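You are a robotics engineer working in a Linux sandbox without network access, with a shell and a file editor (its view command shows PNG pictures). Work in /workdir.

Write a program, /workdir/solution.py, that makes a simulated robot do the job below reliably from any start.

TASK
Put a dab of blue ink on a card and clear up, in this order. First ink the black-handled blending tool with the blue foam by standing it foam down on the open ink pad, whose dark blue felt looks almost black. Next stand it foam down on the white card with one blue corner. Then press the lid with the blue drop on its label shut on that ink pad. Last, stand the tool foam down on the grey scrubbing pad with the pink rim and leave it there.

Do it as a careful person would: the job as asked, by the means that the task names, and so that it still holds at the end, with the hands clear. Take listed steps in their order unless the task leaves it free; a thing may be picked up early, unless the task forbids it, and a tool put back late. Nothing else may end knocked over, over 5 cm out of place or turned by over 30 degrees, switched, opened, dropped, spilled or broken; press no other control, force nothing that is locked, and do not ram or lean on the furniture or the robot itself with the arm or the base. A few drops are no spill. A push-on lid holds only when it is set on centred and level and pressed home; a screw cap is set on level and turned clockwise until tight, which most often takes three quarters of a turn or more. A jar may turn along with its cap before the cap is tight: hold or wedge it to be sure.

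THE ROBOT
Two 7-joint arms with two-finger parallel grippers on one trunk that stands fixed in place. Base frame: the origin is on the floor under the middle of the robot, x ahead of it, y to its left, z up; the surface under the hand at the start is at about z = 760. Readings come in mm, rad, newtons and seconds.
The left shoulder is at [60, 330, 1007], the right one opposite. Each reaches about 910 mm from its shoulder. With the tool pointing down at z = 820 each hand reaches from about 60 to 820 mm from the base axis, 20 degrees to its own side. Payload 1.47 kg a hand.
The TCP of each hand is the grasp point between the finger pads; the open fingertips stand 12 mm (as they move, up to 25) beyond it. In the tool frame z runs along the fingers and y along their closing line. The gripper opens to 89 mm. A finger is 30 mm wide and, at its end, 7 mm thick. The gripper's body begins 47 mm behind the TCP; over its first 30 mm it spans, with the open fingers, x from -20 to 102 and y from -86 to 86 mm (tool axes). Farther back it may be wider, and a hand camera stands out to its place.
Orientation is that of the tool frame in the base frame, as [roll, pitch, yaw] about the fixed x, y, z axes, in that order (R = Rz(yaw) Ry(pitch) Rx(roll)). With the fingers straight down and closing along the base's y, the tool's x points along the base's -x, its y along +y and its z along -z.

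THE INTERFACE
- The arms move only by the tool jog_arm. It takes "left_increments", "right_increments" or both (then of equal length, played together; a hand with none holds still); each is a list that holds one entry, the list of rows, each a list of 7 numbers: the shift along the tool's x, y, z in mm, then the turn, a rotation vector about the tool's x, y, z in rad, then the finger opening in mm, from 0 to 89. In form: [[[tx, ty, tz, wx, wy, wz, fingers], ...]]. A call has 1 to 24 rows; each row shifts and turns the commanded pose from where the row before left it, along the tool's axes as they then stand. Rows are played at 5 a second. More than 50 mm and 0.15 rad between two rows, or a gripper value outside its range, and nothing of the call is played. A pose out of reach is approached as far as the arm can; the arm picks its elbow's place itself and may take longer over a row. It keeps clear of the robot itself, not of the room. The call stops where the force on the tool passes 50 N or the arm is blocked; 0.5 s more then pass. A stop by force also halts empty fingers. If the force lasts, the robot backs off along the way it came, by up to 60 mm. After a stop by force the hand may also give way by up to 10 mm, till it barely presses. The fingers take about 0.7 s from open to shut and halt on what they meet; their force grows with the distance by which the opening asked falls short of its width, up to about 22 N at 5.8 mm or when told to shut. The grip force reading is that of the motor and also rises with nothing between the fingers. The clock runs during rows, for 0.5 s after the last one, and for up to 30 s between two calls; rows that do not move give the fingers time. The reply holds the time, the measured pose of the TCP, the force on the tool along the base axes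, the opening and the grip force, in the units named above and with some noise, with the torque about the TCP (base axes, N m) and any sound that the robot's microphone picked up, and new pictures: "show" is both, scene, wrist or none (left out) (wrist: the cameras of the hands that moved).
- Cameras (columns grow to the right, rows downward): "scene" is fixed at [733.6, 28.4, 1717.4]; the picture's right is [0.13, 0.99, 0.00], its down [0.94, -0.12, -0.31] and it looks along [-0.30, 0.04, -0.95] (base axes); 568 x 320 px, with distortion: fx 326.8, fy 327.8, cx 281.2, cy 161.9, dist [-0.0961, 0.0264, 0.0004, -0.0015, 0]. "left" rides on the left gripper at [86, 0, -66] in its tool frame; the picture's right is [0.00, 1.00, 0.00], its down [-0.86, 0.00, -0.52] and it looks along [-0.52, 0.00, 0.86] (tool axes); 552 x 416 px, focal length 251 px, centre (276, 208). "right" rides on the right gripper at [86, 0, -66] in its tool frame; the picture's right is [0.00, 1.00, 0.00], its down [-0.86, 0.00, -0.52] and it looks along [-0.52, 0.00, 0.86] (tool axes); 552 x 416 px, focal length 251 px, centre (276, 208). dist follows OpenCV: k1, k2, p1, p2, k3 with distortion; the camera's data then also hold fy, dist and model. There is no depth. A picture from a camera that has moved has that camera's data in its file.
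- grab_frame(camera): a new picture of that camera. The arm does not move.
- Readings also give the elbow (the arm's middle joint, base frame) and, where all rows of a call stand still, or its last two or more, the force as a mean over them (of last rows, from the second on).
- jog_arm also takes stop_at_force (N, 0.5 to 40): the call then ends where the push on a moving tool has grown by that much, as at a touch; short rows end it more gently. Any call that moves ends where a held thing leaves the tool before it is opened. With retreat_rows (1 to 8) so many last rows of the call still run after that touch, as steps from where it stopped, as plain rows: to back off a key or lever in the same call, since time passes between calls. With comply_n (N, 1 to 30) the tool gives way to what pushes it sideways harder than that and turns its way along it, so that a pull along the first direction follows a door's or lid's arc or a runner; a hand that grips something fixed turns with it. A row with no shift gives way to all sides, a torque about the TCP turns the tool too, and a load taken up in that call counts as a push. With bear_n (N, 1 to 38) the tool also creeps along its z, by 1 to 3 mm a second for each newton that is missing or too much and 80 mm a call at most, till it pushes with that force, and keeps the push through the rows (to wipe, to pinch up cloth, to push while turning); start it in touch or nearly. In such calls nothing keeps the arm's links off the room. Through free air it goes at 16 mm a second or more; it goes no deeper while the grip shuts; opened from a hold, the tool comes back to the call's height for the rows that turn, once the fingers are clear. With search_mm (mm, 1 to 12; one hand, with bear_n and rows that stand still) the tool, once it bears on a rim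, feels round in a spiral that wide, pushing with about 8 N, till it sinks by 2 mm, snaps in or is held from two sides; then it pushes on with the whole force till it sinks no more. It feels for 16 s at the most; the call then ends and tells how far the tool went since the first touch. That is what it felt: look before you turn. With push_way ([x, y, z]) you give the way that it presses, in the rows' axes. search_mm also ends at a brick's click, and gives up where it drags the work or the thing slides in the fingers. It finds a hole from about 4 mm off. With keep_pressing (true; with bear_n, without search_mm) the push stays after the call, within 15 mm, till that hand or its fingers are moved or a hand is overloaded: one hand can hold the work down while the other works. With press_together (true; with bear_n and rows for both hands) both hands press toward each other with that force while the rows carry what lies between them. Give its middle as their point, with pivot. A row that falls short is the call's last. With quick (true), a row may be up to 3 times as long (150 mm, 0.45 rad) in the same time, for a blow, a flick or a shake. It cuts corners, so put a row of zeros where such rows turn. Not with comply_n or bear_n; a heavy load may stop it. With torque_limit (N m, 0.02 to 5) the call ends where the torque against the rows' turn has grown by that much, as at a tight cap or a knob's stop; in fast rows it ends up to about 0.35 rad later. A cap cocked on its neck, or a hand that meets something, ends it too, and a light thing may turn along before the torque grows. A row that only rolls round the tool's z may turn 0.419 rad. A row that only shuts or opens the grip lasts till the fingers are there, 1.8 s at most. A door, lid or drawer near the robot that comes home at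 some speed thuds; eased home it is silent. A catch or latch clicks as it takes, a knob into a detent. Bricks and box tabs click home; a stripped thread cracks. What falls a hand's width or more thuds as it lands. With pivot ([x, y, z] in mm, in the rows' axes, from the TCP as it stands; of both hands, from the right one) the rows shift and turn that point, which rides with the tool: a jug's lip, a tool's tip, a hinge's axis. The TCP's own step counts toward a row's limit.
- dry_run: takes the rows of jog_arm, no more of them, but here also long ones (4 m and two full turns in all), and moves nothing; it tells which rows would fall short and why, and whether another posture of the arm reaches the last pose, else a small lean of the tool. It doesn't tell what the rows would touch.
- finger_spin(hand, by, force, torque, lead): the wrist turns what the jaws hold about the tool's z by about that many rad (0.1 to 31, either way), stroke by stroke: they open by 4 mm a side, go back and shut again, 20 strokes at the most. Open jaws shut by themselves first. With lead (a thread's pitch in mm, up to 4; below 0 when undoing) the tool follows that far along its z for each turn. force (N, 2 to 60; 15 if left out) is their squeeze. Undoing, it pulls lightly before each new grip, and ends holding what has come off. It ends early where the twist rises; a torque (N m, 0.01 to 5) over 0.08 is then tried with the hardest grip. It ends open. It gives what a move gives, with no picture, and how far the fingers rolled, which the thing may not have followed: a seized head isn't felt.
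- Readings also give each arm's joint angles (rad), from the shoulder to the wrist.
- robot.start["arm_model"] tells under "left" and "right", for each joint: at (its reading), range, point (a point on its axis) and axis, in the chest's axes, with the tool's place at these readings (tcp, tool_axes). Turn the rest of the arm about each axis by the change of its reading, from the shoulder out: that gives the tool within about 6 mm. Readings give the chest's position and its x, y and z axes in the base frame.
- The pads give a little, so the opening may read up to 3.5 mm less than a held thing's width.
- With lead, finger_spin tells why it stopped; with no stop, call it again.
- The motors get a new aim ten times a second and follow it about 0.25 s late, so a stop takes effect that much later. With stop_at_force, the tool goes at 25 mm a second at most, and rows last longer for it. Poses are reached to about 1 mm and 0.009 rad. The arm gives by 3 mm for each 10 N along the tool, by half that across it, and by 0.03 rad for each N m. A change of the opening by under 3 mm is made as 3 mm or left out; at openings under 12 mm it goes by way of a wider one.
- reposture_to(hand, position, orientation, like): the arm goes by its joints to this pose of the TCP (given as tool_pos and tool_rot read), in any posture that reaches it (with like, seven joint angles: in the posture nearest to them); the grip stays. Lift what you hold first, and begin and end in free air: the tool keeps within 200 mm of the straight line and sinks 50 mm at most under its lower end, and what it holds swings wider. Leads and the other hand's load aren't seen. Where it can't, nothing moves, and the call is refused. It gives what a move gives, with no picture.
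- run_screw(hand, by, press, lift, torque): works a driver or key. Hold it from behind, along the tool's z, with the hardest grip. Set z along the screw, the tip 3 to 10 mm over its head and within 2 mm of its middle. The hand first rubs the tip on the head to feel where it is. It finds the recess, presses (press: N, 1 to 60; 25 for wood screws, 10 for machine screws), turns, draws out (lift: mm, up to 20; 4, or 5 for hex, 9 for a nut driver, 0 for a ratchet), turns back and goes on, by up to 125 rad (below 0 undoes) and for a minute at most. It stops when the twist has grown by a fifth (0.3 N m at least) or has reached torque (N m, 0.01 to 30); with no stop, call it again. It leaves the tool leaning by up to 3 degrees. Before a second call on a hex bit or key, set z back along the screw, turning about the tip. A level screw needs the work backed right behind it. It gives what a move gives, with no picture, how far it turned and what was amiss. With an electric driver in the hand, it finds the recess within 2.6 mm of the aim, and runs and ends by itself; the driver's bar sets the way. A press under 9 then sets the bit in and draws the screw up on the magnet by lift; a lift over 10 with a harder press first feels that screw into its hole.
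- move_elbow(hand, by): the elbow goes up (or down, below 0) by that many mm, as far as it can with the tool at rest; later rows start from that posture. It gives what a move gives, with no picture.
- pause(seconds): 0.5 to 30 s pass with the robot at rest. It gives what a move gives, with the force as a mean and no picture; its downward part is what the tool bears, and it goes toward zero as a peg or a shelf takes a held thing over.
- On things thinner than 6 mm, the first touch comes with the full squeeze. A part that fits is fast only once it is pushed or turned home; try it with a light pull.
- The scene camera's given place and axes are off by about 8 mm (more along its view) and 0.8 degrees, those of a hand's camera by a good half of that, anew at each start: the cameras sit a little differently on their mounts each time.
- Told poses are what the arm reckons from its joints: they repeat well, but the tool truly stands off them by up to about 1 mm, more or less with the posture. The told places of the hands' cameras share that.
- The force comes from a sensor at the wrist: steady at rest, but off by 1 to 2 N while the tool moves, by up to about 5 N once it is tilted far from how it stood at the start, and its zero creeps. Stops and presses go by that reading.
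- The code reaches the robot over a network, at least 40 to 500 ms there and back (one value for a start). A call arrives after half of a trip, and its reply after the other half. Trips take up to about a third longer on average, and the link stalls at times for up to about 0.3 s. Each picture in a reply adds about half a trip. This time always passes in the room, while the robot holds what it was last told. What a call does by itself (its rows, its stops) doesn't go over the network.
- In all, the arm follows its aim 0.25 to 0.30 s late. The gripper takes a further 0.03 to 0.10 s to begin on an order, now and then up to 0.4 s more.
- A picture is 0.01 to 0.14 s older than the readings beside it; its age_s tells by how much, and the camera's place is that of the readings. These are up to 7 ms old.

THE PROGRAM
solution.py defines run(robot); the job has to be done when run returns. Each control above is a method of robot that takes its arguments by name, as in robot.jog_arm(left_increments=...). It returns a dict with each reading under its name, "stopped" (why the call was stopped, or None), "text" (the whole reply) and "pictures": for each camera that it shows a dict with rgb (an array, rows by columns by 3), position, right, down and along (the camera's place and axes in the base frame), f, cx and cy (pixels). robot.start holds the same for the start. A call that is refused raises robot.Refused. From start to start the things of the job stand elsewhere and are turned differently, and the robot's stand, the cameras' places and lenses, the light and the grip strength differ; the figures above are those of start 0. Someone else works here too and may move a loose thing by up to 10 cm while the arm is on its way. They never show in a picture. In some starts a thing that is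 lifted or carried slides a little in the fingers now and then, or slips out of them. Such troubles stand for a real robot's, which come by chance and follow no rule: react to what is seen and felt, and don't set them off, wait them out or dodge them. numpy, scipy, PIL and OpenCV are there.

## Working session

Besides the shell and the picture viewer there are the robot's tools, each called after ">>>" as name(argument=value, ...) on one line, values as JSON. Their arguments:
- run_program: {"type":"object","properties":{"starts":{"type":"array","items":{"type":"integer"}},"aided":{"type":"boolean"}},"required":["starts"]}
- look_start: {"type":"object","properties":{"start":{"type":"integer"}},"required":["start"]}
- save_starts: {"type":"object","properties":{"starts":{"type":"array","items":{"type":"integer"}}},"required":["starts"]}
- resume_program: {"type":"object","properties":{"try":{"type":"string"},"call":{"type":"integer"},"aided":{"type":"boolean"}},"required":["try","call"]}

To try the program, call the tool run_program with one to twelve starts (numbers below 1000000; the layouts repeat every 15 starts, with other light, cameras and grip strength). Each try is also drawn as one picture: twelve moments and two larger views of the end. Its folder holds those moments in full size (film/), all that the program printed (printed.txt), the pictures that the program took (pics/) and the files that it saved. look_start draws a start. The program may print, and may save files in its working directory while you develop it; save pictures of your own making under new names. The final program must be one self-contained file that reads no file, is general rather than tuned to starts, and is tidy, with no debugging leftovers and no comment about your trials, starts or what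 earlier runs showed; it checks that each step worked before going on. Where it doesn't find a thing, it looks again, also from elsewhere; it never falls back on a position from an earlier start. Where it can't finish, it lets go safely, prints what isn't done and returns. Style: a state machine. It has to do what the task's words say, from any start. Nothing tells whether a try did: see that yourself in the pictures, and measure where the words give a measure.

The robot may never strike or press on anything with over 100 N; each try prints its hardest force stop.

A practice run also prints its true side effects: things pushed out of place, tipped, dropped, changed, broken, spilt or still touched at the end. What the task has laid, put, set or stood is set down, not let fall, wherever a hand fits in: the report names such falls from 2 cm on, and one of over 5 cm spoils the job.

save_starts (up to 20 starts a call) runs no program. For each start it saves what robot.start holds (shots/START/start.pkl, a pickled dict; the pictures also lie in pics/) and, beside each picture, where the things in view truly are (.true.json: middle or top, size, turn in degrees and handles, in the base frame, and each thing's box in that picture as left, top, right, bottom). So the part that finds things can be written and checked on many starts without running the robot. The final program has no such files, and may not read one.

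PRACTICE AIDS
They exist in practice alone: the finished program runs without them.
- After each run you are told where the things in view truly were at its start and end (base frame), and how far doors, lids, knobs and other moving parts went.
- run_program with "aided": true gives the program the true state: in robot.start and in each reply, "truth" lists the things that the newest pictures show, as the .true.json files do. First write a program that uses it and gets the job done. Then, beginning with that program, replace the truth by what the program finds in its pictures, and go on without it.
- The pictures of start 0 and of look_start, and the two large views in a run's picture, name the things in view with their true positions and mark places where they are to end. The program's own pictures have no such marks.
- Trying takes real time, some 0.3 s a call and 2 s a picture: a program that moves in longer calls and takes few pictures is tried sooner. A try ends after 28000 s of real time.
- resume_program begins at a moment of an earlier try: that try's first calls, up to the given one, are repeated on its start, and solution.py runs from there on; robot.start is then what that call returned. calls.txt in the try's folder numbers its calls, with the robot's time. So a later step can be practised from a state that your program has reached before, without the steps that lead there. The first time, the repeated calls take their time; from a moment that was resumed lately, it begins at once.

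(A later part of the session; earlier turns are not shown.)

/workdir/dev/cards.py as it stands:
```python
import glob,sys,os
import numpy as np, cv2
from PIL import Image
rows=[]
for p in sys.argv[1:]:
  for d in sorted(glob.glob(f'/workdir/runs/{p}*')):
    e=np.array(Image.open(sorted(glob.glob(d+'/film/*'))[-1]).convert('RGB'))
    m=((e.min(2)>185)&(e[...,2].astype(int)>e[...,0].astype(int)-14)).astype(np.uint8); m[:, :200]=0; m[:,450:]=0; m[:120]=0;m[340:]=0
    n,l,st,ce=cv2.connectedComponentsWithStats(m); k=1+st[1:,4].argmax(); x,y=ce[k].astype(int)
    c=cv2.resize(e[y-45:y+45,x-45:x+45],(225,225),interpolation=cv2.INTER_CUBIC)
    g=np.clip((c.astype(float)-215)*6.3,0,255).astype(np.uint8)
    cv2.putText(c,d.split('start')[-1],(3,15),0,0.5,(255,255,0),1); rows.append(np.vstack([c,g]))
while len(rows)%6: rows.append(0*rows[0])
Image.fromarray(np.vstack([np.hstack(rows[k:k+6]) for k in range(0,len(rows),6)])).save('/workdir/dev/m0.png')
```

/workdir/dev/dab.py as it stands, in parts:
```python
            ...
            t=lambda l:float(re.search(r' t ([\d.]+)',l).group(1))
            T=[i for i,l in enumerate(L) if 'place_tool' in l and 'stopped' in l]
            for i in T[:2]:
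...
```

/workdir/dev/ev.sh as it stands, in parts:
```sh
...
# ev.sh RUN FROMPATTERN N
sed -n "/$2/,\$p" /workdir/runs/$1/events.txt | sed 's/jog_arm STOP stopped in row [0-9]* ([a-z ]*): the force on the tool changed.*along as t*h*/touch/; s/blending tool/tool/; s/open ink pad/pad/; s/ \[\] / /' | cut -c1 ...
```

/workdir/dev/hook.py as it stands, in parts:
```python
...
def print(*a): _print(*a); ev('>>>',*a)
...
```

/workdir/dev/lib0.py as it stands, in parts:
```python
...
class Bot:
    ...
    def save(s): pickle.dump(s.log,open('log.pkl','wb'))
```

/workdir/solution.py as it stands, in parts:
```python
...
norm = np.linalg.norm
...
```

View /workdir/dev/m0.png

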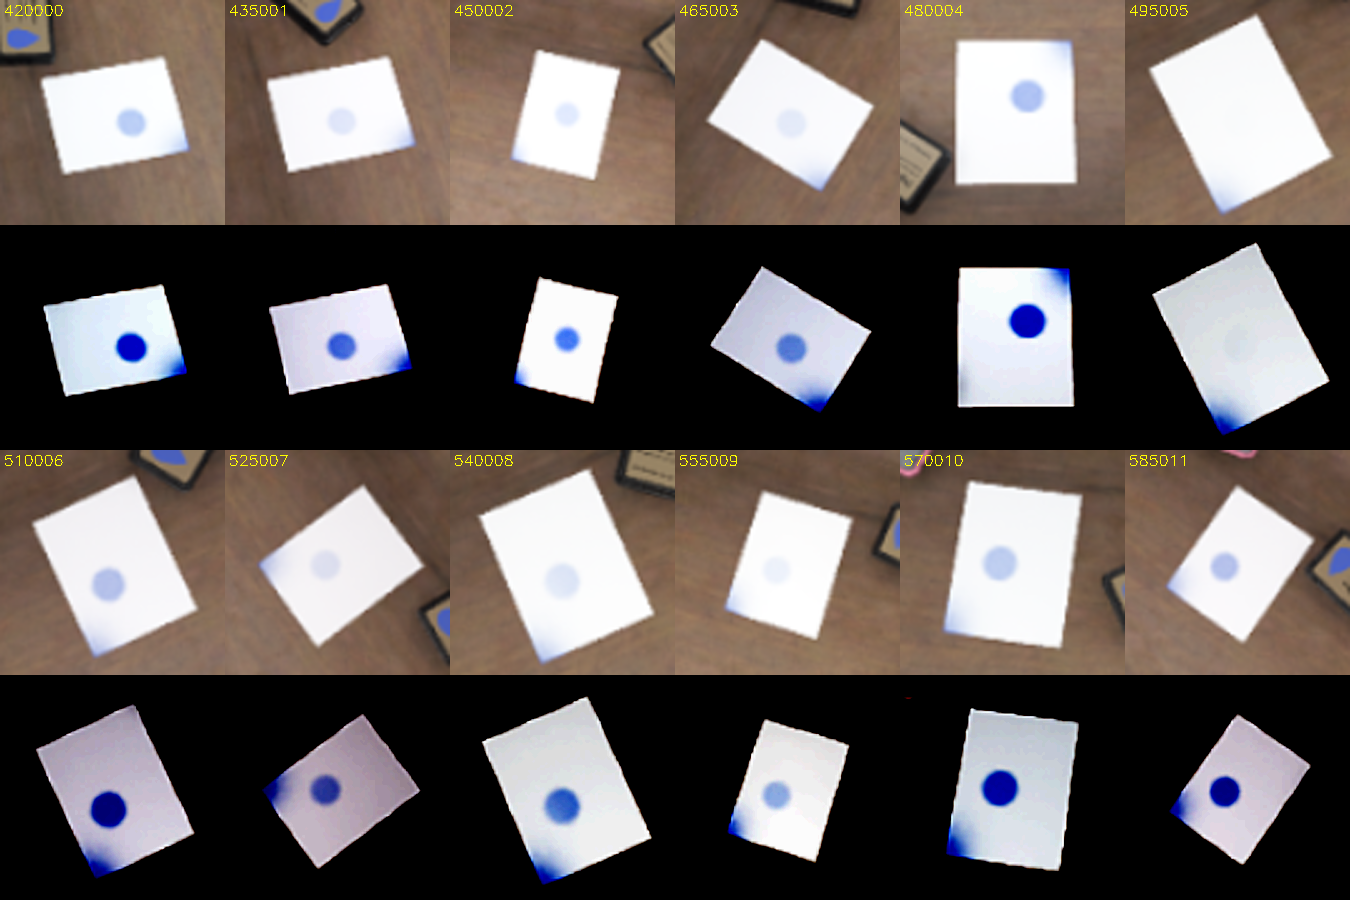

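```bash
cd /workdir && cat dev/x_ink.py; sed -n 44,84p runs/044_start495005/calls.txt | tr '\n' ';'; echo; python dev/dab.py 034 038 039 043 037; ls runs/044_start495005 runs/044_start495005/film
```

```text
# ---- several dabs with set forces and times; no lid step
def push(arm,f,hold):
    idle=np.array(arm.reading('force')); n=0
    while n<22 and (arm.reading('force')-idle)[2]<f:
        arm.play([arm.pose.shifted(-1.2*UP)]*3); n+=1
    if hold: arm.play([arm.pose]*int(5*hold))
    got=(arm.reading('force')-idle)[2]
    arm.play([arm.pose.shifted(1.2*n*UP)]*3)
    return got
_rel=Job.release
def release(self):
    arm=self.arm
    first=abs(arm.robot.start['truth'][0]['centre'][0])>0 and TRUTH['blue ink pad']['centre'][1]<112
    if arm.load is TOOL and self.placed_on is PAD and first: ev('   INK pad',push(arm,9,1))
    if arm.load is TOOL and self.placed_on is CARD:
        base=arm.pose; mid=(base*arm.held).p; card=self.poses[CARD]
        for (x,y),f,hold in [((-46,32),8,0),((0,32),4,0),((46,32),4,4),((-46,-32),8,4),((0,-32),11,0),((46,-32),8,0)]:
            d=(card([x,y,0])-mid)*[1,1,0]
            arm.move(arm.pose.shifted(10*UP)); arm.move(base.shifted(d+10*UP)); arm.move(base.shifted(d+2.5*UP),within=1)
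            ev('   INK',x,y,f,hold,push(arm,f,hold),card([x,y,0]))
        arm.move(arm.pose.shifted(10*UP)); arm.move(base.shifted(10*UP)); arm.lower(base.p[2]-6,TOUCH,15)
    return _rel(self)
Job.release=release
_ns=Job.next_step
def next_step(self):
    if self.todo and self.todo[0] is LID: self.todo.pop(0); self.tries=0
    return _ns(self)
Job.next_step=next_step
44 112.4 s grab_frame;45 113.8 s jog_arm;46 117.3 s jog_arm;47 118.9 s jog_arm;48 120.2 s jog_arm;49 125.8 s jog_arm;50 127.5 s jog_arm;51 127.7 s grab_frame;52 129.4 s jog_arm;53 132.3 s jog_arm;54 134.8 s jog_arm;55 136.3 s jog_arm;56 137.9 s jog_arm;57 139.1 s jog_arm;58 142.3 s reposture_to;59 144.9 s reposture_to;60 148.4 s jog_arm;61 148.8 s grab_frame;62 151.5 s jog_arm;63 151.7 s grab_frame;64 154.4 s jog_arm;65 154.6 s grab_frame;66 157.3 s jog_arm;67 157.5 s grab_frame;68 159.0 s jog_arm;69 162.5 s jog_arm;70 164.0 s jog_arm;71 165.3 s jog_arm;72 167.8 s jog_arm;73 168.0 s grab_frame;74 169.5 s jog_arm;75 174.0 s jog_arm;76 176.6 s jog_arm;77 177.9 s jog_arm;78 179.5 s jog_arm;79 182.0 s jog_arm;80 182.1 s grab_frame;81 184.8 s jog_arm;82 185.0 s grab_frame;83 186.6 s jog_arm;84 189.3 s jog_arm;
034_start105001 white 255 dab 5 
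034_start120002 white 252 dab 16 
034_start135003 white 238 dab 22 
034_start150004 white 250 dab 31 
034_start15012 white 245 dab 26 
034_start165007 white 255 dab 13 
034_start180008 white 255 dab 38 
034_start30013 white 248 dab 12 
034_start45010 white 242 dab 42 
034_start60006 white 243 dab 63 
034_start75014 white 245 dab 37 
034_start90000 white 252 dab 45 
038_start210004 white 250 dab 18 
038_start225008 white 250 dab 32 
038_start240013 white 243 dab 33 
038_start255005 white 252 dab 25 
038_start270009 white 249 dab 29 
038_start285011 white 249 dab 45 
038_start300010 white 240 dab 21 
038_start315007 white 243 dab 28 
038_start330006 white 255 dab 46 
038_start345001 white 246 dab 30 
038_start360012 white 241 dab 25 
038_start375000 white 246 dab 31 
039_start315007 white 243 dab 113  | F [0.2, -0.1, 1.1] off [-0.4, 0.5, 9.6] stood 3s | F [0.0, 0.2, 1.3] off [0.1, 0.8, 15.3] stood 29s
039_start360012 white 241 dab 19  | F [-0.9, 0.9, 1.9] off [-0.3, 1.1, 8.2] stood 2s | F [-0.3, 0.9, 2.1] off [0.9, 0.1, 15.4] stood 27s
043_start1 white 242 dab 122  | F [-0.3, 1.1, 0.9] off [-0.3, 0.2, 9.9] stood 3s | F [-0.4, 1.0, 2.0] off [0.5, 0.4, 15.2] stood 28s
043_start14 white 251 dab 8  | F [0.0, 0.1, 0.9] off [-0.1, 0.6, 8.5] stood 2s | F [0.1, 0.2, 1.6] off [0.8, -0.5, 16.0] stood 28s
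043_start8 white 244 dab 31  | F [0.3, 0.2, 0.9] off [-0.4, 0.2, 8.9] stood 3s | F [0.6, 0.4, 1.2] off [0.2, 0.2, 15.7] stood 27s
037_start1 white 242 dab 26  | F [-0.2, 1.0, 1.7] off [0.5, 0.2, 9.5] stood 3s | F [-0.4, 1.6, 2.1] off [0.3, 0.5, 15.4] stood 58s
037_start13 white 250 dab 9  | F [-0.5, -0.1, 1.6] off [0.2, 0.6, 8.9] stood 3s | F [-0.6, -0.2, 2.3] off [0.8, 0.6, 15.2] stood 29s
037_start4 white 250 dab 51  | F [-0.9, -0.4, 1.9] off [0.4, -0.5, 9.2] stood 2s | F [-0.9, -0.2, 1.7] off [-0.1, 0.3, 15.3] stood 27s
037_start9 white 244 dab 47  | F [-0.4, 0.0, 0.7] off [-0.1, 1.0, 8.1] stood 2s | F [-0.3, 0.2, 1.5] off [0.6, 0.4, 15.8] stood 25s
runs/044_start495005:
calls.txt
film
film.png
pics
printed.txt
solution.py

runs/044_start495005/film:
00_0s.png
01_21s.png
02_44s.png
03_63s.png
04_93s.png
05_117s.png
06_135s.png
07_162s.png
08_195s.png
09_231s.png
10_270s.png
11_305s.png
```

```bash
cd /workdir && ls runs/044_start495005/pics | sed -n 17,30p | tr '\n' ' ' && cat > dev/raw.py <<'EOF'
import numpy as np
from scipy.spatial.transform import Rotation as Rot
Z=np.array([0,0,1.]); O=np.zeros(3)
class H:
    def __init__(s,robot):
        s.r=robot; s.rep=robot.start; s.h='left' if s.rep['left_opening']<30 else 'right'; s.grip=0
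    R=property(lambda s:Rot.from_euler('xyz',s.rep[s.h+'_tool_rot']).as_matrix())
    p=property(lambda s:np.array(s.rep[s.h+'_tool_pos']))
    F=property(lambda s:np.array(s.rep[s.h+'_force']))
    def go(s,*ds,**kw):
        rows=[[float(v) for v in s.R.T@np.array(d,float)]+[0,0,0,s.grip] for d in ds]
        s.rep=s.r.jog_arm(**{s.h+'_increments':[rows]},**kw); return s.rep['stopped']
    def to(s,p):
        d=np.array(p)-s.p; n=1+int(np.linalg.norm(d)/30); s.go(*[d/n]*n,O,O)
    def truth(s,name):
        for cam in (s.h,'scene'):
            for t in s.r.grab_frame(camera=cam).get('truth',[]):
                if t['name']==name: return t
    def touch(s): return s.go(*[-1.2*Z]*20,stop_at_force=3.5)
    def old(s): s.go(*[-1.2*Z]*14,stop_at_force=9)
    def bear(s,f,t,rows=None):
        s.go(*(rows or [O]*int(5*t)),bear_n=f,push_way=[float(v) for v in s.R.T@-Z])
        print('   bear',f,t,s.p,s.F,s.rep.get(s.h+'_mean force'),s.rep['time'],s.rep['stopped'],s.rep[s.h+'_opening'])
    def away(s):
        s.go(*[40*Z]*3); s.go(*[np.array([-20,45 if s.h=='left' else -45,5])]*9)
EOF
cat dev/raw.py > solution.py; cat >> solution.py <<'EOF'
def run(robot):
    h=H(robot); foam=np.array(h.truth('blue foam pad')['centre']); off=h.p-foam; print(h.h,h.p,foam,h.F)
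    C=np.array([689,-23,772.])
    acts=[lambda:h.old(),lambda:h.bear(3,3),lambda:h.bear(6,1),lambda:h.bear(6,4),lambda:h.bear(10,3),lambda:h.old()]
    for (x,y),act in zip([(46,30),(0,30),(-46,30),(46,-30),(0,-30),(-46,-30)],acts):
        h.to(C+[x,y,0]+off); h.touch(); print(x,y,'touch',h.p,h.F,h.rep['time']); act(); h.to(h.p+12*Z)
    h.away()
EOF
```

```text
021_left.json 021_left.png 028_right.json 028_right.png 032_right.json 032_right.png 036_right.json 036_right.png 038_right.json 038_right.png 041_right.json 041_right.png 044_right.json 044_right.png 
```

>>> resume_program(try="044_start495005", call=74, aided=true)

```text
start 495005: the program ran to its end; ended at 228 s after 27 calls; force stops 0; side effects: blender blue is still touched; picture: runs/045_start495005/film.png
truly, at the start (base frame, mm): blending tool for blue ink middle [703.0, -106.0, 773.0], turned -84.0 degrees; blue ink pad middle [588.0, 119.0, 768.0], turned -48.0 degrees; white card with a blue corner middle [689.0, -24.0, 761.0], its own corners [[620.0, 31.0, 760.0], [619.0, -77.0, 760.0], [759.0, -78.0, 760.0], [759.0, 30.0, 760.0]], 100% lying open; stamp scrubbing pad middle [477.0, -239.0, 767.0], turned 93.0 degrees; blue foam pad middle [742.0, -101.0, 779.0], turned -84.0 degrees; ink roller middle [667.0, -470.0, 767.0], turned -90.0 degrees
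truly, at the end (base frame, mm): blending tool for blue ink middle [466.0, 351.0, 982.0], turned -154.0 degrees; blue ink pad middle [588.0, 118.0, 768.0], turned -48.0 degrees; white card with a blue corner middle [689.0, -23.0, 761.0], its own corners [[620.0, 31.0, 760.0], [619.0, -77.0, 760.0], [759.0, -78.0, 760.0], [759.0, 30.0, 760.0]], 100% lying open; stamp scrubbing pad middle [477.0, -239.0, 767.0], turned 93.0 degrees; blue foam pad middle [461.0, 354.0, 944.0], turned -154.0 degrees; cream card middle [670.0, 465.0, 761.0], its own corners [[602.0, 521.0, 760.0], [598.0, 413.0, 760.0], [738.0, 408.0, 760.0], [742.0, 516.0, 760.0]], 100% lying open; ink roller middle [667.0, -470.0, 767.0], turned -90.0 degrees; craft heat tool middle [696.0, -585.0, 785.0], turned -90.0 degrees; white gift tag blank middle [835.0, 330.0, 761.0], its own corners [[796.0, 361.0, 760.0], [790.0, 307.0, 760.0], [875.0, 299.0, 760.0], [880.0, 352.0, 760.0]], 100% lying open; blue ink pad lid middle [784.0, 151.0, 767.0], turned -64.0 degrees; kraft gift tag blank middle [832.0, 420.0, 761.0], its own corners [[787.0, 443.0, 760.0], [792.0, 389.0, 760.0], [877.0, 397.0, 760.0], [872.0, 450.0, 760.0]], 100% lying open
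truly, parts that move: heat tool switch turns from -12 (shut) to 12 (open) degrees: -12 at the start, -12 to -12 on the way, -12 at the end; rubber roller turns from 0 (shut) to 360 (open) degrees: 1.8 at the start, 1.8 to 1.8 on the way, 1.8 at the end; stamping platform lid turns from 0 (shut) to 171 (open) degrees: -0.5 at the start, -0.5 to -0.5 on the way, -0.5 at the end
left [699.5 -29.7 870.3] [695. -26. 802.] [ 0.1  0.4 -0.3]
46 30 touch [739.8   4.1 832.5] [0.6 0.  1. ] 174.3
0 30 touch [694.7   3.1 832.6] [0.7 0.2 0.8] 183.0
   bear 3 3 [695.    2.9 832.4] [0.8 0.  3. ] [0.1, 0.47, 2.77] 186.7 None 17.3
-46 30 touch [647.4   3.5 832.7] [0.4 0.3 0.7] 192.2
   bear 6 1 [647.7   3.3 832.4] [-0.1  0.7  5. ] [-0.33, 0.79, 4.24] 193.9 None 17.3
46 -30 touch [714.1 -40.5 832.7] [0.8 0.1 0.9] 199.6
   bear 6 4 [714.6 -40.9 832.3] [0.6 0.4 5.5] [0.31, 0.5, 5.03] 204.3 None 17.3
0 -30 touch [694.  -56.1 832.9] [0.3 0.3 0.8] 209.9
   bear 10 3 [696.1 -57.8 832.2] [-0.1  1.   9.5] [-0.43, 1.14, 8.64] 213.6 None 17.3
-46 -30 touch [647.5 -55.9 833. ] [0.6 0.1 0.7] 218.8
```

```bash
cd /workdir && cp dev/solution_v5.py solution.py; python dev/cards.py 045
```

```text
(no output)
```

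View /workdir/dev/m0.png

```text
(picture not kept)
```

```bash
cd /workdir && cat dev/raw.py > solution.py; cat >> solution.py <<'EOF'
def run(robot):
    h=H(robot); foam=np.array(h.truth('blue foam pad')['centre']); off=h.p-foam; print(h.h,h.p,foam,h.F,h.truth('blending tool for blue ink'),h.truth('blue foam pad'))
    h.touch(); print('pad touch',h.p,h.F); h.bear(6,4); print(h.truth('blue foam pad')); h.to(h.p+14*Z)
    C=np.array([689,-23,772.])
    h.to(C+[0,0,22]+off)
    acts=[lambda:h.old(),lambda:h.bear(3,3),lambda:h.bear(6,1),lambda:h.bear(6,4),lambda:h.bear(10,3),lambda:h.old()]
    for (x,y),act in zip([(46,30),(0,30),(-46,30),(-46,-30),(0,-30),(46,-30)],acts):
        h.to(C+[x,y,0]+off); h.to(C+[x,y,0]+off); h.touch(); print(x,y,'touch',h.p,h.F,h.rep['time']); act(); h.to(h.p+12*Z)
    h.away()
EOF
```

```text
(no output)
```

>>> resume_program(try="044_start495005", call=52, aided=true)

```text
start 495005: the program ran to its end; ended at 210 s after 40 calls; force stops 0; side effects: blender blue is still touched; picture: runs/046_start495005/film.png
truly, at the start (base frame, mm): blending tool for blue ink middle [703.0, -106.0, 773.0], turned -84.0 degrees; blue ink pad middle [588.0, 119.0, 768.0], turned -48.0 degrees; white card with a blue corner middle [689.0, -24.0, 761.0], its own corners [[620.0, 31.0, 760.0], [619.0, -77.0, 760.0], [759.0, -78.0, 760.0], [759.0, 30.0, 760.0]], 100% lying open; stamp scrubbing pad middle [477.0, -239.0, 767.0], turned 93.0 degrees; blue foam pad middle [742.0, -101.0, 779.0], turned -84.0 degrees; ink roller middle [667.0, -470.0, 767.0], turned -90.0 degrees
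truly, at the end (base frame, mm): blending tool for blue ink middle [534.0, -465.0, 928.0], turned -149.0 degrees; blue ink pad middle [588.0, 119.0, 768.0], turned -48.0 degrees; white card with a blue corner middle [688.0, -25.0, 761.0], its own corners [[619.0, 30.0, 760.0], [618.0, -78.0, 760.0], [758.0, -80.0, 760.0], [759.0, 28.0, 760.0]], 100% lying open; stamp scrubbing pad middle [477.0, -239.0, 767.0], turned 93.0 degrees; blue foam pad middle [533.0, -466.0, 889.0], turned -149.0 degrees; ink roller middle [667.0, -470.0, 767.0], turned -90.0 degrees; craft heat tool middle [696.0, -585.0, 785.0], turned -90.0 degrees; stamping platform lid middle [678.0, 680.0, 773.0], turned to -0.5 degrees (shut 0.0, open 171.0); stamping platform middle [681.0, 680.0, 769.0], turned -90.0 degrees; cream card middle [670.0, 465.0, 761.0], its own corners [[602.0, 521.0, 760.0], [598.0, 413.0, 760.0], [738.0, 408.0, 760.0], [742.0, 516.0, 760.0]], 100% lying open; flower stamp middle [905.0, -470.0, 772.0], turned -80.0 degrees; star stamp middle [905.0, -390.0, 772.0], turned -117.0 degrees; rubber stamp middle [905.0, -300.0, 772.0], turned -76.0 degrees
truly, parts that move: heat tool switch turns from -12 (shut) to 12 (open) degrees: -12 at the start, -12 to -12 on the way, -12 at the end; rubber roller turns from 0 (shut) to 360 (open) degrees: 1.8 at the start, 1.8 to 1.8 on the way, 1.8 at the end; stamping platform lid turns from 0 (shut) to 171 (open) degrees: -0.5 at the start, -0.5 to -0.5 on the way, -0.5 at the end
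right [594.5  99.1 863.8] [588. 121. 795.] [ 0.5  0.2 -0.7] {'name': 'blending tool for blue ink', 'centre': [588.0, 119.0, 834.0], 'size': [31.0, 31.0, 72.0], 'yaw': -155.0, 'tilt': 2, 'foot_top_z': [798.0, 871.0]} {'name': 'blue foam pad', 'centre': [588.0, 121.0, 795.0], 'size': [32.0, 32.0, 6.0], 'yaw': -155.0, 'tilt': 178, 'foot_top_z': [791.0, 799.0]}
pad touch [595.1  99.4 847.7] [0.4 0.  0.5]
   bear 6 4 [595.2  99.7 846.9] [ 0.2 -0.2  5.7] [0.06, -0.07, 5.5] 139.0 None 17.3
{'name': 'blue foam pad', 'centre': [589.0, 120.0, 778.0], 'size': [32.0, 32.0, 6.0], 'yaw': -154.0, 'tilt': 180, 'foot_top_z': [775.0, 782.0]}
46 30 touch [716.3 -30.3 831.9] [ 0.1 -0.1  0.7] 150.1
0 30 touch [695.8 -15.1 831.3] [ 0.4 -0.2  0.8] 159.7
   bear 3 3 [695.8 -15.  831. ] [0.1 0.  3. ] [-0.19, -0.42, 2.63] 163.4 None 17.3
-46 30 touch [650.  -14.7 829.4] [0.3 0.  0.2] 170.8
   bear 6 1 [650.3 -14.  828.7] [-1.  -0.5  5.2] [-1.02, -0.62, 4.73] 172.5 None 16.7
-46 -30 touch [649.8 -74.8 829.2] [ 0.2 -0.1  0.6] 180.2
   bear 6 4 [650.7 -74.1 828.5] [-0.4 -0.1  5.6] [-0.65, -0.37, 5.38] 185.0 None 16.7
0 -30 touch [695.7 -74.7 829. ] [ 0.5 -0.5  0.6] 192.6
   bear 10 3 [696.7 -74.2 828.2] [-0.6 -0.9  8.8] [-1.03, -0.96, 8.75] 196.3 None 16.7
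46 -30 touch [722.5 -74.1 828.9] [0.4 0.2 0.2] 202.3
```

```bash
cd /workdir && cp dev/solution_v5.py solution.py; sed -i 's/^while len(rows)%6: rows.append(0\*rows\[0\])/while len(rows)>6 and len(rows)%6: rows.append(0*rows[0])/' dev/cards.py; python dev/cards.py 046
```

```text
(no output)
```

View /workdir/dev/m0.png

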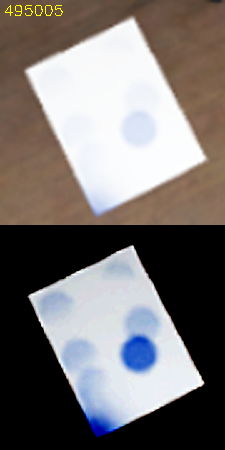

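```bash
cd /workdir && for r in 043_start1 039_start315007 037_start4 037_start1 043_start14 037_start13 039_start360012; do echo "== $r $(python dev/dab.py $r | head -1 | cut -d'|' -f1)"; grep -B1 -A1 "place_tool.* 9 grip" runs/$r/moves.txt | grep place_tool | sed 's/ q \[[^]]*\]//; s/place_tool //; s/goal \[[^]]*\] //; s/ gf [0-9.]*//; s/(\(left\|right\) hand).*//; s/stopped in//' | grep -v "grip [1-9]" | cut -c1-150; grep "release at" runs/$r/events.txt | head -2 | cut -c1-90; done
```

```text
== 043_start1 043_start1 white 242 dab 122  
54 r rows 17 3.5 grip 0.0 off [-0.3, 0.2, 9.9] F [-0.3, 1.1, 0.9] T [-0.15, -0.04, -0.01] open 17.6 t 121.5  row 12 
55 r rows 15 9 grip 0.0 off [0.5, 0.4, 15.2] F [-0.4, 1.0, 2.0] T [-0.13, -0.09, -0.04] open 17.6 t 124.1  row 10 
76 l rows 20 3.5 grip 0.0 off [0.2, -0.4, 7.7] F [-0.1, -0.1, 1.3] T [0.04, -0.03, 0.0] open 17.3 t 159.1  row 16 
77 l rows 15 9 grip 0.0 off [0.7, 0.1, 16.2] F [0.1, -0.1, 1.4] T [0.04, 0.02, 0.0] open 17.3 t 161.3  row 8 
   release at [645.7, 160.9, 776.2] tilt 0.2 yaw,lean [-88.9, 49.8] F [-0.4, 1.0, 2.0] rel
   release at [641.6, 12.5, 759.9] tilt 0.3 yaw,lean [-30.0, 1.6] F [0.1, -0.1, 1.4] rel p
== 039_start315007 039_start315007 white 243 dab 113  
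55 r rows 17 3.5 grip 0.0 off [-0.4, 0.5, 9.6] F [0.2, -0.1, 1.1] T [0.03, 0.03, 0.01] open 17.7 t 129.4  row 11 
56 r rows 15 9 grip 0.0 off [0.1, 0.8, 15.3] F [0.0, 0.2, 1.3] T [0.1, 0.0, -0.02] open 17.1 t 132.0  row 10 
77 r rows 20 3.5 grip 0.0 off [0.9, 0.0, 10.8] F [0.2, -0.2, 1.1] T [0.03, 0.01, 0.04] open 16.8 t 168.2  row 14 
78 r rows 15 9 grip 0.0 off [0.4, -0.4, 15.8] F [-0.1, -0.4, 1.4] T [-0.01, -0.02, 0.02] open 16.8 t 170.8  row 10 
   release at [666.5, 50.8, 776.0] tilt 0.5 yaw,lean [-80.3, 49.3] F [0.0, 0.2, 1.3] rel p
   release at [755.1, -84.6, 762.7] tilt 0.6 yaw,lean [30.7, 25.0] F [-0.1, -0.4, 1.4] rel
== 037_start4 037_start4 white 250 dab 51  
88 r rows 17 3.5 grip 0.0 off [0.4, -0.5, 9.2] F [-0.9, -0.4, 1.9] T [-0.05, -0.11, -0.1] open 17.1 t 184.7  row 11 
89 r rows 15 9 grip 0.0 off [-0.1, 0.3, 15.3] F [-0.9, -0.2, 1.7] T [0.0, -0.13, -0.11] open 17.1 t 187.2  row 9 
111 r rows 20 3.5 grip 0.0 off [0.1, 0.3, 9.3] F [-0.3, 0.7, 1.0] T [-0.08, -0.07, -0.06] open 16.8 t 223.9  row 15 
112 r rows 15 9 grip 0.0 off [0.4, 0.1, 15.8] F [0.4, 0.8, 1.2] T [-0.08, -0.08, -0.07] open 16.8 t 226.4  row 9 
   release at [791.4, -150.9, 788.8] tilt 108.5 yaw,lean [6.3, 52.0] F [-0.3, 1.1, 0.1] re
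   release at [686.9, 50.9, 775.7] tilt 0.6 yaw,lean [-90.5, 45.8] F [-0.9, -0.2, 1.7] rel
== 037_start1 037_start1 white 242 dab 26  
66 r rows 17 3.5 grip 0.0 off [0.5, 0.2, 9.5] F [-0.2, 1.0, 1.7] T [-0.19, -0.05, 0.0] open 17.6 t 144.7  row 12 
67 r rows 15 9 grip 0.0 off [0.3, 0.5, 15.4] F [-0.4, 1.6, 2.1] T [-0.18, -0.06, 0.0] open 17.6 t 147.3  row 10 
107 l rows 20 3.5 grip 0.0 off [0.7, 0.1, 5.5] F [1.1, 0.0, 0.7] T [-0.02, 0.13, 0.0] open 17.3 t 216.4  row 18 
108 l rows 15 9 grip 0.0 off [0.4, -0.3, 15.9] F [0.2, -0.1, 1.2] T [0.03, 0.03, 0.0] open 17.3 t 218.7  row 9 
   release at [644.9, 161.6, 776.2] tilt 0.9 yaw,lean [-81.6, 50.0] F [-0.4, 1.6, 2.1] rel
   release at [644.9, 159.7, 775.7] tilt 0.1 yaw,lean [-14.9, 0.3] F [0.3, -0.2, 0.4] rel 
== 043_start14 043_start14 white 251 dab 8  
54 r rows 17 3.5 grip 0.0 off [-0.1, 0.6, 8.5] F [0.0, 0.1, 0.9] T [0.04, 0.0, 0.01] open 17.7 t 121.0  row 12 
55 r rows 15 9 grip 0.0 off [0.8, -0.5, 16.0] F [0.1, 0.2, 1.6] T [0.03, 0.02, 0.04] open 17.2 t 123.4  row 9 
76 l rows 20 3.5 grip 0.0 off [0.4, -0.5, 10.3] F [-0.1, 0.4, 1.1] T [-0.03, -0.03, -0.02] open 16.8 t 158.3  row 14 
77 l rows 15 9 grip 0.0 off [0.2, -0.1, 15.6] F [0.1, -0.4, 1.6] T [-0.03, 0.03, -0.01] open 16.8 t 160.9  row 10 
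   release at [663.5, 123.5, 775.6] tilt 0.3 yaw,lean [-88.5, 47.8] F [0.1, 0.2, 1.6] rel 
   release at [695.7, -38.5, 761.8] tilt 0.6 yaw,lean [-29.5, 25.9] F [0.1, -0.4, 1.6] rel
== 037_start13 037_start13 white 250 dab 9  
67 r rows 17 3.5 grip 0.0 off [0.2, 0.6, 8.9] F [-0.5, -0.1, 1.6] T [0.03, -0.04, -0.06] open 17.6 t 141.8  row 13 
68 r rows 15 9 grip 0.0 off [0.8, 0.6, 15.2] F [-0.6, -0.2, 2.3] T [-0.04, -0.05, -0.05] open 17.2 t 144.5  row 10 
91 l rows 20 3.5 grip 0.0 off [0.3, 0.0, 8.3] F [0.5, -0.1, 0.7] T [0.04, 0.0, -0.02] open 17.2 t 183.5  row 16 
92 l rows 15 9 grip 0.0 off [0.5, 0.0, 15.9] F [0.5, -0.3, 1.5] T [-0.01, 0.03, -0.02] open 17.2 t 186.1  row 10 
   release at [646.4, 179.2, 775.3] tilt 0.3 yaw,lean [-89.3, 49.7] F [-0.6, -0.2, 2.3] re
   release at [740.1, 26.6, 760.2] tilt 0.2 yaw,lean [-14.8, 23.3] F [0.5, -0.3, 1.5] rel 
== 039_start360012 039_start360012 white 241 dab 19  
53 r rows 17 3.5 grip 0.0 off [-0.3, 1.1, 8.2] F [-0.9, 0.9, 1.9] T [-0.17, -0.12, -0.07] open 17.7 t 121.2  row 13 
54 r rows 15 9 grip 0.0 off [0.9, 0.1, 15.4] F [-0.3, 0.9, 2.1] T [-0.1, -0.13, -0.06] open 17.7 t 123.7  row 10 
75 l rows 20 3.5 grip 0.0 off [0.0, 0.1, 9.3] F [0.4, -0.2, 0.8] T [0.02, 0.04, 0.0] open 17.2 t 157.9  row 14 
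76 l rows 15 9 grip 0.0 off [0.2, -0.1, 15.9] F [0.5, -0.3, 0.5] T [-0.01, 0.01, 0.0] open 17.2 t 160.1  row 8 
   release at [616.4, 124.7, 774.7] tilt 0.6 yaw,lean [-73.0, 49.5] F [-0.3, 0.9, 2.1] rel
   release at [642.1, -32.7, 761.2] tilt 0.3 yaw,lean [-29.9, 12.4] F [0.5, -0.3, 0.5] rel
```

```bash
cd /workdir && cat >> dev/raw.py <<'EOF'
    def twist(s,f,a=0.12,n=2):
        w=s.R.T@Z; piv=s.R.T@(s.foot-s.p)
        rows=[[0,0,0,*[float(v) for v in w*a/2*k],0] for k in [1,1,-1,-1,-1,-1,1,1]*n]
        s.rep=s.r.jog_arm(**{s.h+'_increments':[[[0]*7]*4+rows]},bear_n=f,push_way=[float(v) for v in s.R.T@-Z],pivot=[float(v) for v in piv])
    def circle(s,f,r=2,n=2):
        t=np.arange(8*n+1)*np.pi/4; P=np.c_[r*np.cos(t),r*np.sin(t),0*t]
        s.bear(f,0,[O]*4+list(np.diff(P,axis=0)))
    def visit(s,foot,act):
        s.foot=np.array(foot,float)
        s.to(np.r_[s.p[:2],795+s.off[2]]); s.to(np.r_[foot[:2],795]+s.off); s.to(np.r_[foot[:2],foot[2]+10]+s.off); s.touch(); act(); s.to(s.p+8*Z)
SPOTS=[(x,y,761) for y in (9,-24,-57) for x in (640,673,706)]; PADSPOT=(588,119,776)
EOF
sed -i "s/^        print('   bear'.*$//" dev/raw.py
cat dev/raw.py > solution.py; cat >> solution.py <<'EOF'
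def run(robot):
    h=H(robot); h.off=h.p-np.array(h.truth('blue foam pad')['centre'])
    acts=[lambda:h.bear(3,2),lambda:h.bear(6,2),lambda:h.bear(9,2),lambda:h.bear(12,2),lambda:h.bear(15,2),lambda:h.old(),lambda:h.twist(4),lambda:h.circle(4),lambda:(h.bear(6,4),h.bear(6,4))]
    for spot,act in zip(SPOTS,acts):
        h.visit(PADSPOT,lambda:h.bear(12,2)); h.visit(spot,act); print(spot,h.p.round(),h.rep['right_opening'])
    h.away()
EOF
```

```text
(no output)
```

>>> resume_program(try="044_start495005", call=52, aided=true)

```text
start 495005: the program ran to its end; ended at 379 s after 112 calls; force stops 0; side effects: blender blue is still touched; picture: runs/047_start495005/film.png
truly, at the start (base frame, mm): blending tool for blue ink middle [703.0, -106.0, 773.0], turned -84.0 degrees; blue ink pad middle [588.0, 119.0, 768.0], turned -48.0 degrees; white card with a blue corner middle [689.0, -24.0, 761.0], its own corners [[620.0, 31.0, 760.0], [619.0, -77.0, 760.0], [759.0, -78.0, 760.0], [759.0, 30.0, 760.0]], 100% lying open; stamp scrubbing pad middle [477.0, -239.0, 767.0], turned 93.0 degrees; blue foam pad middle [742.0, -101.0, 779.0], turned -84.0 degrees; ink roller middle [667.0, -470.0, 767.0], turned -90.0 degrees
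truly, at the end (base frame, mm): blending tool for blue ink middle [525.0, -457.0, 972.0], turned -141.0 degrees; blue ink pad middle [584.0, 118.0, 768.0], turned -47.0 degrees; white card with a blue corner middle [684.0, -24.0, 761.0], its own corners [[615.0, 30.0, 760.0], [614.0, -78.0, 760.0], [753.0, -79.0, 760.0], [755.0, 29.0, 760.0]], 100% lying open; stamp scrubbing pad middle [477.0, -239.0, 767.0], turned 93.0 degrees; blue foam pad middle [523.0, -453.0, 933.0], turned -141.0 degrees; ink roller middle [667.0, -470.0, 767.0], turned -90.0 degrees; craft heat tool middle [696.0, -585.0, 785.0], turned -90.0 degrees; stamping platform lid middle [678.0, 680.0, 773.0], turned to -0.5 degrees (shut 0.0, open 171.0); stamping platform middle [681.0, 680.0, 769.0], turned -90.0 degrees; cream card middle [670.0, 465.0, 761.0], its own corners [[602.0, 521.0, 760.0], [598.0, 413.0, 760.0], [738.0, 408.0, 760.0], [742.0, 516.0, 760.0]], 100% lying open
truly, parts that move: stamping platform lid turns from 0 (shut) to 171 (open) degrees: -0.5 at the start, -0.5 to -0.5 on the way, -0.5 at the end
(640, 9, 761) [647. -13. 838.] 17.3
(673, 9, 761) [680. -13. 833.] 17.3
(706, 9, 761) [712. -12. 829.] 17.3
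(640, -24, 761) [646. -46. 827.] 16.7
(673, -24, 761) [681. -46. 813.] 14.1
(706, -24, 761) [712. -46. 821.] 14.1
(640, -57, 761) [646. -78. 818.] 13.7
(673, -57, 761) [680. -78. 817.] 13.7
(706, -57, 761) [712. -78. 811.] 10.8
```

```bash
cd /workdir && cp dev/solution_v5.py solution.py; cat > dev/plan.py <<'EOF'
import glob,sys,numpy as np,cv2
from PIL import Image
out=[]
for p in sys.argv[1:]:
    d=sorted(glob.glob(f'/workdir/runs/{p}*'))[0]
    e=np.array(Image.open(sorted(glob.glob(d+'/film/*'))[-1]).convert('RGB'))
    m=((e.min(2)>120)&(e[...,2].astype(int)>e[...,0].astype(int)-14)).astype(np.uint8); m[:, :200]=0; m[:,450:]=0; m[:120]=0;m[340:]=0
    n,l,st,ce=cv2.connectedComponentsWithStats(m); k=1+st[1:,4].argmax()
    q=cv2.approxPolyDP(cv2.convexHull(np.argwhere(l==k)[:,::-1].astype(np.int32)),5,True)[:,0].astype(np.float32)
    src=np.float32([q[q[:,1].argmin()],q[q[:,0].argmax()],q[q[:,1].argmax()],q[q[:,0].argmin()]])
    c=cv2.warpPerspective(e,cv2.getPerspectiveTransform(src,np.float32([[0,0],[420,0],[420,324],[0,324]])),(420,324),flags=cv2.INTER_CUBIC)
    print(p,[[int(250-c[int((31-y)*3)-12:int((31-y)*3)+12,int((x-619)*3)-12:int((x-619)*3)+12,0].mean()) for x in (640,673,706)] for y in (9,-24,-57)])
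    out.append(c)
Image.fromarray(np.hstack(out)).save('/workdir/dev/m0.png')
EOF
python dev/plan.py 047
```

```text
047 [[-5, -5, -5], [8, 8, -5], [9, 1, -5]]
```

View /workdir/dev/m0.png

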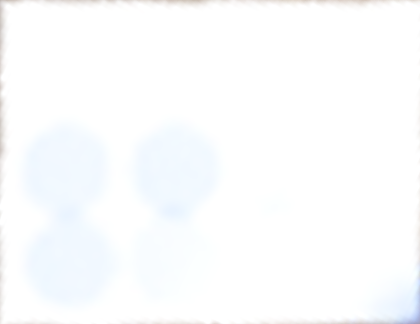

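```bash
cd /workdir && cat dev/raw.py > solution.py; cat >> solution.py <<'EOF'
def run(robot):
    h=H(robot); h.off=h.p-np.array(h.truth('blue foam pad')['centre'])
    acts=[lambda:None,lambda:h.bear(3,2),lambda:h.bear(6,2),lambda:h.old(),lambda:h.twist(4),lambda:h.circle(4)]
    for spot,act in zip([(x,y,761) for y in (53,0) for x in (594,639,684)],acts):
        h.visit(spot,act); print(spot,h.p.round(),h.rep['left_opening'])
    h.away()
EOF
```

```text
(no output)
```

>>> resume_program(try="043_start1", call=75, aided=true)

```text
start 1: the program ran to its end; ended at 223 s after 38 calls; force stops 0; side effects: blender blue is still touched; picture: runs/048_start1/film.png
truly, at the start (base frame, mm): blending tool for blue ink middle [653.0, -56.0, 773.0], turned -84.0 degrees; blue ink pad middle [645.0, 158.0, 768.0], turned -59.0 degrees; white card with a blue corner middle [639.0, 27.0, 761.0], its own corners [[570.0, 81.0, 760.0], [569.0, -27.0, 760.0], [709.0, -28.0, 760.0], [709.0, 80.0, 760.0]], 100% lying open; stamp scrubbing pad middle [630.0, -244.0, 767.0], turned 73.0 degrees; blue foam pad middle [692.0, -51.0, 779.0], turned -84.0 degrees; ink roller middle [617.0, -420.0, 767.0], turned -90.0 degrees; blue ink pad lid middle [734.0, 201.0, 767.0], turned -64.0 degrees; rubber roller middle [685.0, -420.0, 776.0], turned to 1.8 degrees (shut 0.0, open 360.0)
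truly, at the end (base frame, mm): blending tool for blue ink middle [503.0, 406.0, 883.0], turned -167.0 degrees; blue ink pad middle [644.0, 157.0, 768.0], turned -59.0 degrees; white card with a blue corner middle [639.0, 27.0, 761.0], its own corners [[569.0, 81.0, 760.0], [569.0, -27.0, 760.0], [709.0, -27.0, 760.0], [709.0, 81.0, 760.0]], 100% lying open; stamp scrubbing pad middle [630.0, -244.0, 767.0], turned 73.0 degrees; blue foam pad middle [502.0, 407.0, 844.0], turned -167.0 degrees; cream card middle [620.0, 515.0, 761.0], its own corners [[552.0, 571.0, 760.0], [548.0, 463.0, 760.0], [688.0, 459.0, 760.0], [692.0, 567.0, 760.0]], 100% lying open; white gift tag blank middle [785.0, 380.0, 761.0], its own corners [[746.0, 411.0, 760.0], [740.0, 358.0, 760.0], [824.0, 349.0, 760.0], [830.0, 402.0, 760.0]], 100% lying open; kraft gift tag blank middle [782.0, 470.0, 761.0], its own corners [[737.0, 493.0, 760.0], [742.0, 439.0, 760.0], [827.0, 447.0, 760.0], [822.0, 501.0, 760.0]], 100% lying open; craft heat tool middle [646.0, -535.0, 785.0], turned -90.0 degrees; blue ink pad lid middle [734.0, 201.0, 767.0], turned -64.0 degrees; ink roller middle [617.0, -420.0, 767.0], turned -90.0 degrees; stamping platform lid middle [628.0, 730.0, 773.0], turned to -0.5 degrees (shut 0.0, open 171.0); stamping platform middle [631.0, 730.0, 769.0], turned -90.0 degrees; scrap card with trial dabs middle [808.0, 580.0, 761.0], its own corners [[731.0, 624.0, 760.0], [746.0, 517.0, 760.0], [885.0, 536.0, 760.0], [870.0, 643.0, 760.0]], 100% lying open; rubber roller middle [685.0, -420.0, 776.0], turned to 1.8 degrees (shut 0.0, open 360.0); red ink pad lid middle [850.0, 255.0, 772.0], turned -79.0 degrees
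truly, parts that move: rubber roller turns from 0 (shut) to 360 (open) degrees: 1.8 at the start, 1.8 to 1.8 on the way, 1.8 at the end; heat tool switch turns from -12 (shut) to 12 (open) degrees: -12 at the start, -12 to -12 on the way, -12 at the end; stamping platform lid turns from 0 (shut) to 171 (open) degrees: -0.5 at the start, -0.5 to -0.5 on the way, -0.5 at the end
(594, 53, 761) [597.  52. 841.] 17.3
(639, 53, 761) [641.  52. 840.] 17.3
(684, 53, 761) [687.  52. 835.] 16.9
(594, 0, 761) [596.  -1. 841.] 16.9
(639, 0, 761) [642.  -1. 838.] 16.9
(684, 0, 761) [686.  -1. 838.] 16.9
```

```bash
cd /workdir && cp dev/solution_v5.py solution.py; python dev/cards.py 048 043_start1/ 043_start1 2>&1 | tail -1
```

```text
IndexError: list index out of range
```

View /workdir/dev/m0.png

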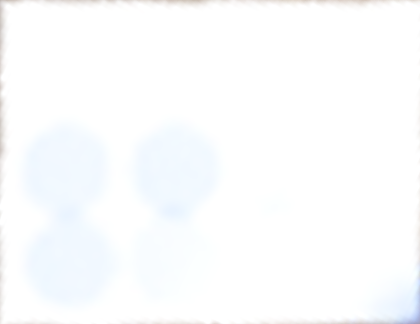

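```bash
cd /workdir && python dev/cards.py 048 043_start1
```

```text
(no output)
```

View /workdir/dev/m0.png

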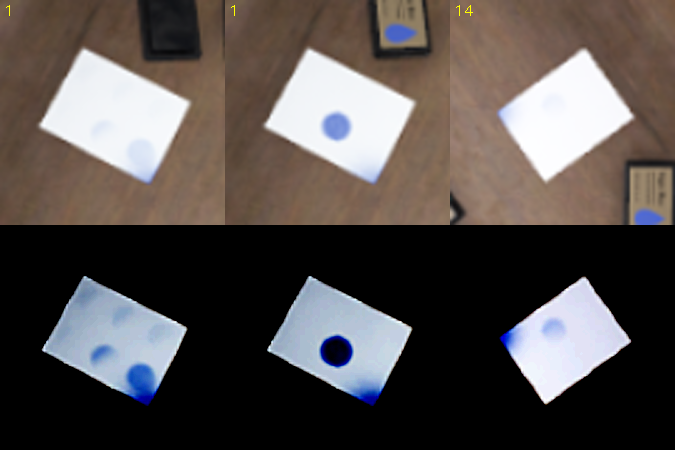

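```bash
cd /workdir && cat dev/raw.py > solution.py; cat >> solution.py <<'EOF'
def run(robot):
    h=H(robot); h.off=h.p-np.array(h.truth('blue foam pad')['centre'])
    def rep(n,f): return lambda:[f() for _ in range(n)]
    plan=[(lambda:h.twist(4),lambda:h.twist(4)),(lambda:h.circle(4),lambda:h.twist(4)),(lambda:h.circle(4),lambda:h.circle(4)),
          (None,rep(5,lambda:h.bear(4,4))),(rep(3,lambda:h.circle(4,4)),lambda:h.bear(4,2)),(None,lambda:h.twist(4)),(None,lambda:h.circle(4)),(None,lambda:h.circle(1.5))]
    for spot,(pad,act) in zip(SPOTS,plan):
        if pad: h.visit(PADSPOT,pad)
        h.visit(spot,act); t={t['name']:t for t in robot.grab_frame(camera='scene').get('truth',[])}
        print(spot,h.p.round(),h.rep['right_opening'],t.get('blue ink pad',{}).get('centre'),t.get('white card with a blue corner',{}).get('own_corners',[0])[0])
    h.away()
EOF
```

```text
(no output)
```

>>> resume_program(try="044_start495005", call=52, aided=true)

```text
start 495005: the program ran to its end; ended at 339 s after 89 calls; force stops 0; side effects: blender blue is still touched; picture: runs/049_start495005/film.png
truly, at the start (base frame, mm): blending tool for blue ink middle [703.0, -106.0, 773.0], turned -84.0 degrees; blue ink pad middle [588.0, 119.0, 768.0], turned -48.0 degrees; white card with a blue corner middle [689.0, -24.0, 761.0], its own corners [[620.0, 31.0, 760.0], [619.0, -77.0, 760.0], [759.0, -78.0, 760.0], [759.0, 30.0, 760.0]], 100% lying open; stamp scrubbing pad middle [477.0, -239.0, 767.0], turned 93.0 degrees; blue foam pad middle [742.0, -101.0, 779.0], turned -84.0 degrees; ink roller middle [667.0, -470.0, 767.0], turned -90.0 degrees
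truly, at the end (base frame, mm): blending tool for blue ink middle [491.0, -458.0, 978.0], turned -157.0 degrees; blue ink pad middle [586.0, 119.0, 768.0], turned -49.0 degrees; white card with a blue corner middle [685.0, -19.0, 761.0], its own corners [[616.0, 36.0, 760.0], [615.0, -72.0, 760.0], [754.0, -74.0, 760.0], [755.0, 34.0, 760.0]], 100% lying open; stamp scrubbing pad middle [477.0, -239.0, 767.0], turned 93.0 degrees; blue foam pad middle [490.0, -454.0, 939.0], turned -157.0 degrees; ink roller middle [667.0, -470.0, 767.0], turned -90.0 degrees; craft heat tool middle [696.0, -585.0, 785.0], turned -90.0 degrees; stamping platform lid middle [678.0, 680.0, 773.0], turned to -0.5 degrees (shut 0.0, open 171.0); stamping platform middle [681.0, 680.0, 769.0], turned -90.0 degrees; cream card middle [670.0, 465.0, 761.0], its own corners [[602.0, 521.0, 760.0], [598.0, 413.0, 760.0], [738.0, 408.0, 760.0], [742.0, 516.0, 760.0]], 100% lying open
truly, parts that move: stamping platform lid turns from 0 (shut) to 171 (open) degrees: -0.5 at the start, -0.5 to -0.5 on the way, -0.5 at the end
(640, 9, 761) [647. -13. 835.] 17.3 [588.0, 119.0, 768.0] [619.0, 30.0, 760.0]
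(673, 9, 761) [680. -13. 829.] 16.7 [587.0, 119.0, 768.0] [619.0, 30.0, 760.0]
(706, 9, 761) [712. -13. 817.] 11.2 [585.0, 120.0, 768.0] [617.0, 32.0, 760.0]
(640, -24, 761) [646. -46. 815.] 11.2 [585.0, 120.0, 768.0] [617.0, 32.0, 760.0]
(673, -24, 761) [680. -46. 814.] 10.4 [586.0, 119.0, 768.0] [617.0, 32.0, 760.0]
(706, -24, 761) [713. -46. 815.] 10.1 [586.0, 119.0, 768.0] [616.0, 32.0, 760.0]
(640, -57, 761) [646. -79. 813.] 10.1 [586.0, 119.0, 768.0] [616.0, 34.0, 760.0]
(673, -57, 761) [680. -79. 816.] 10.1 [586.0, 119.0, 768.0] [616.0, 36.0, 760.0]
```

```bash
cd /workdir && cp dev/solution_v5.py solution.py; python dev/plan.py 049
```

```text
049 [[3, 2, -5], [-5, -5, -5], [-5, -5, -5]]
```

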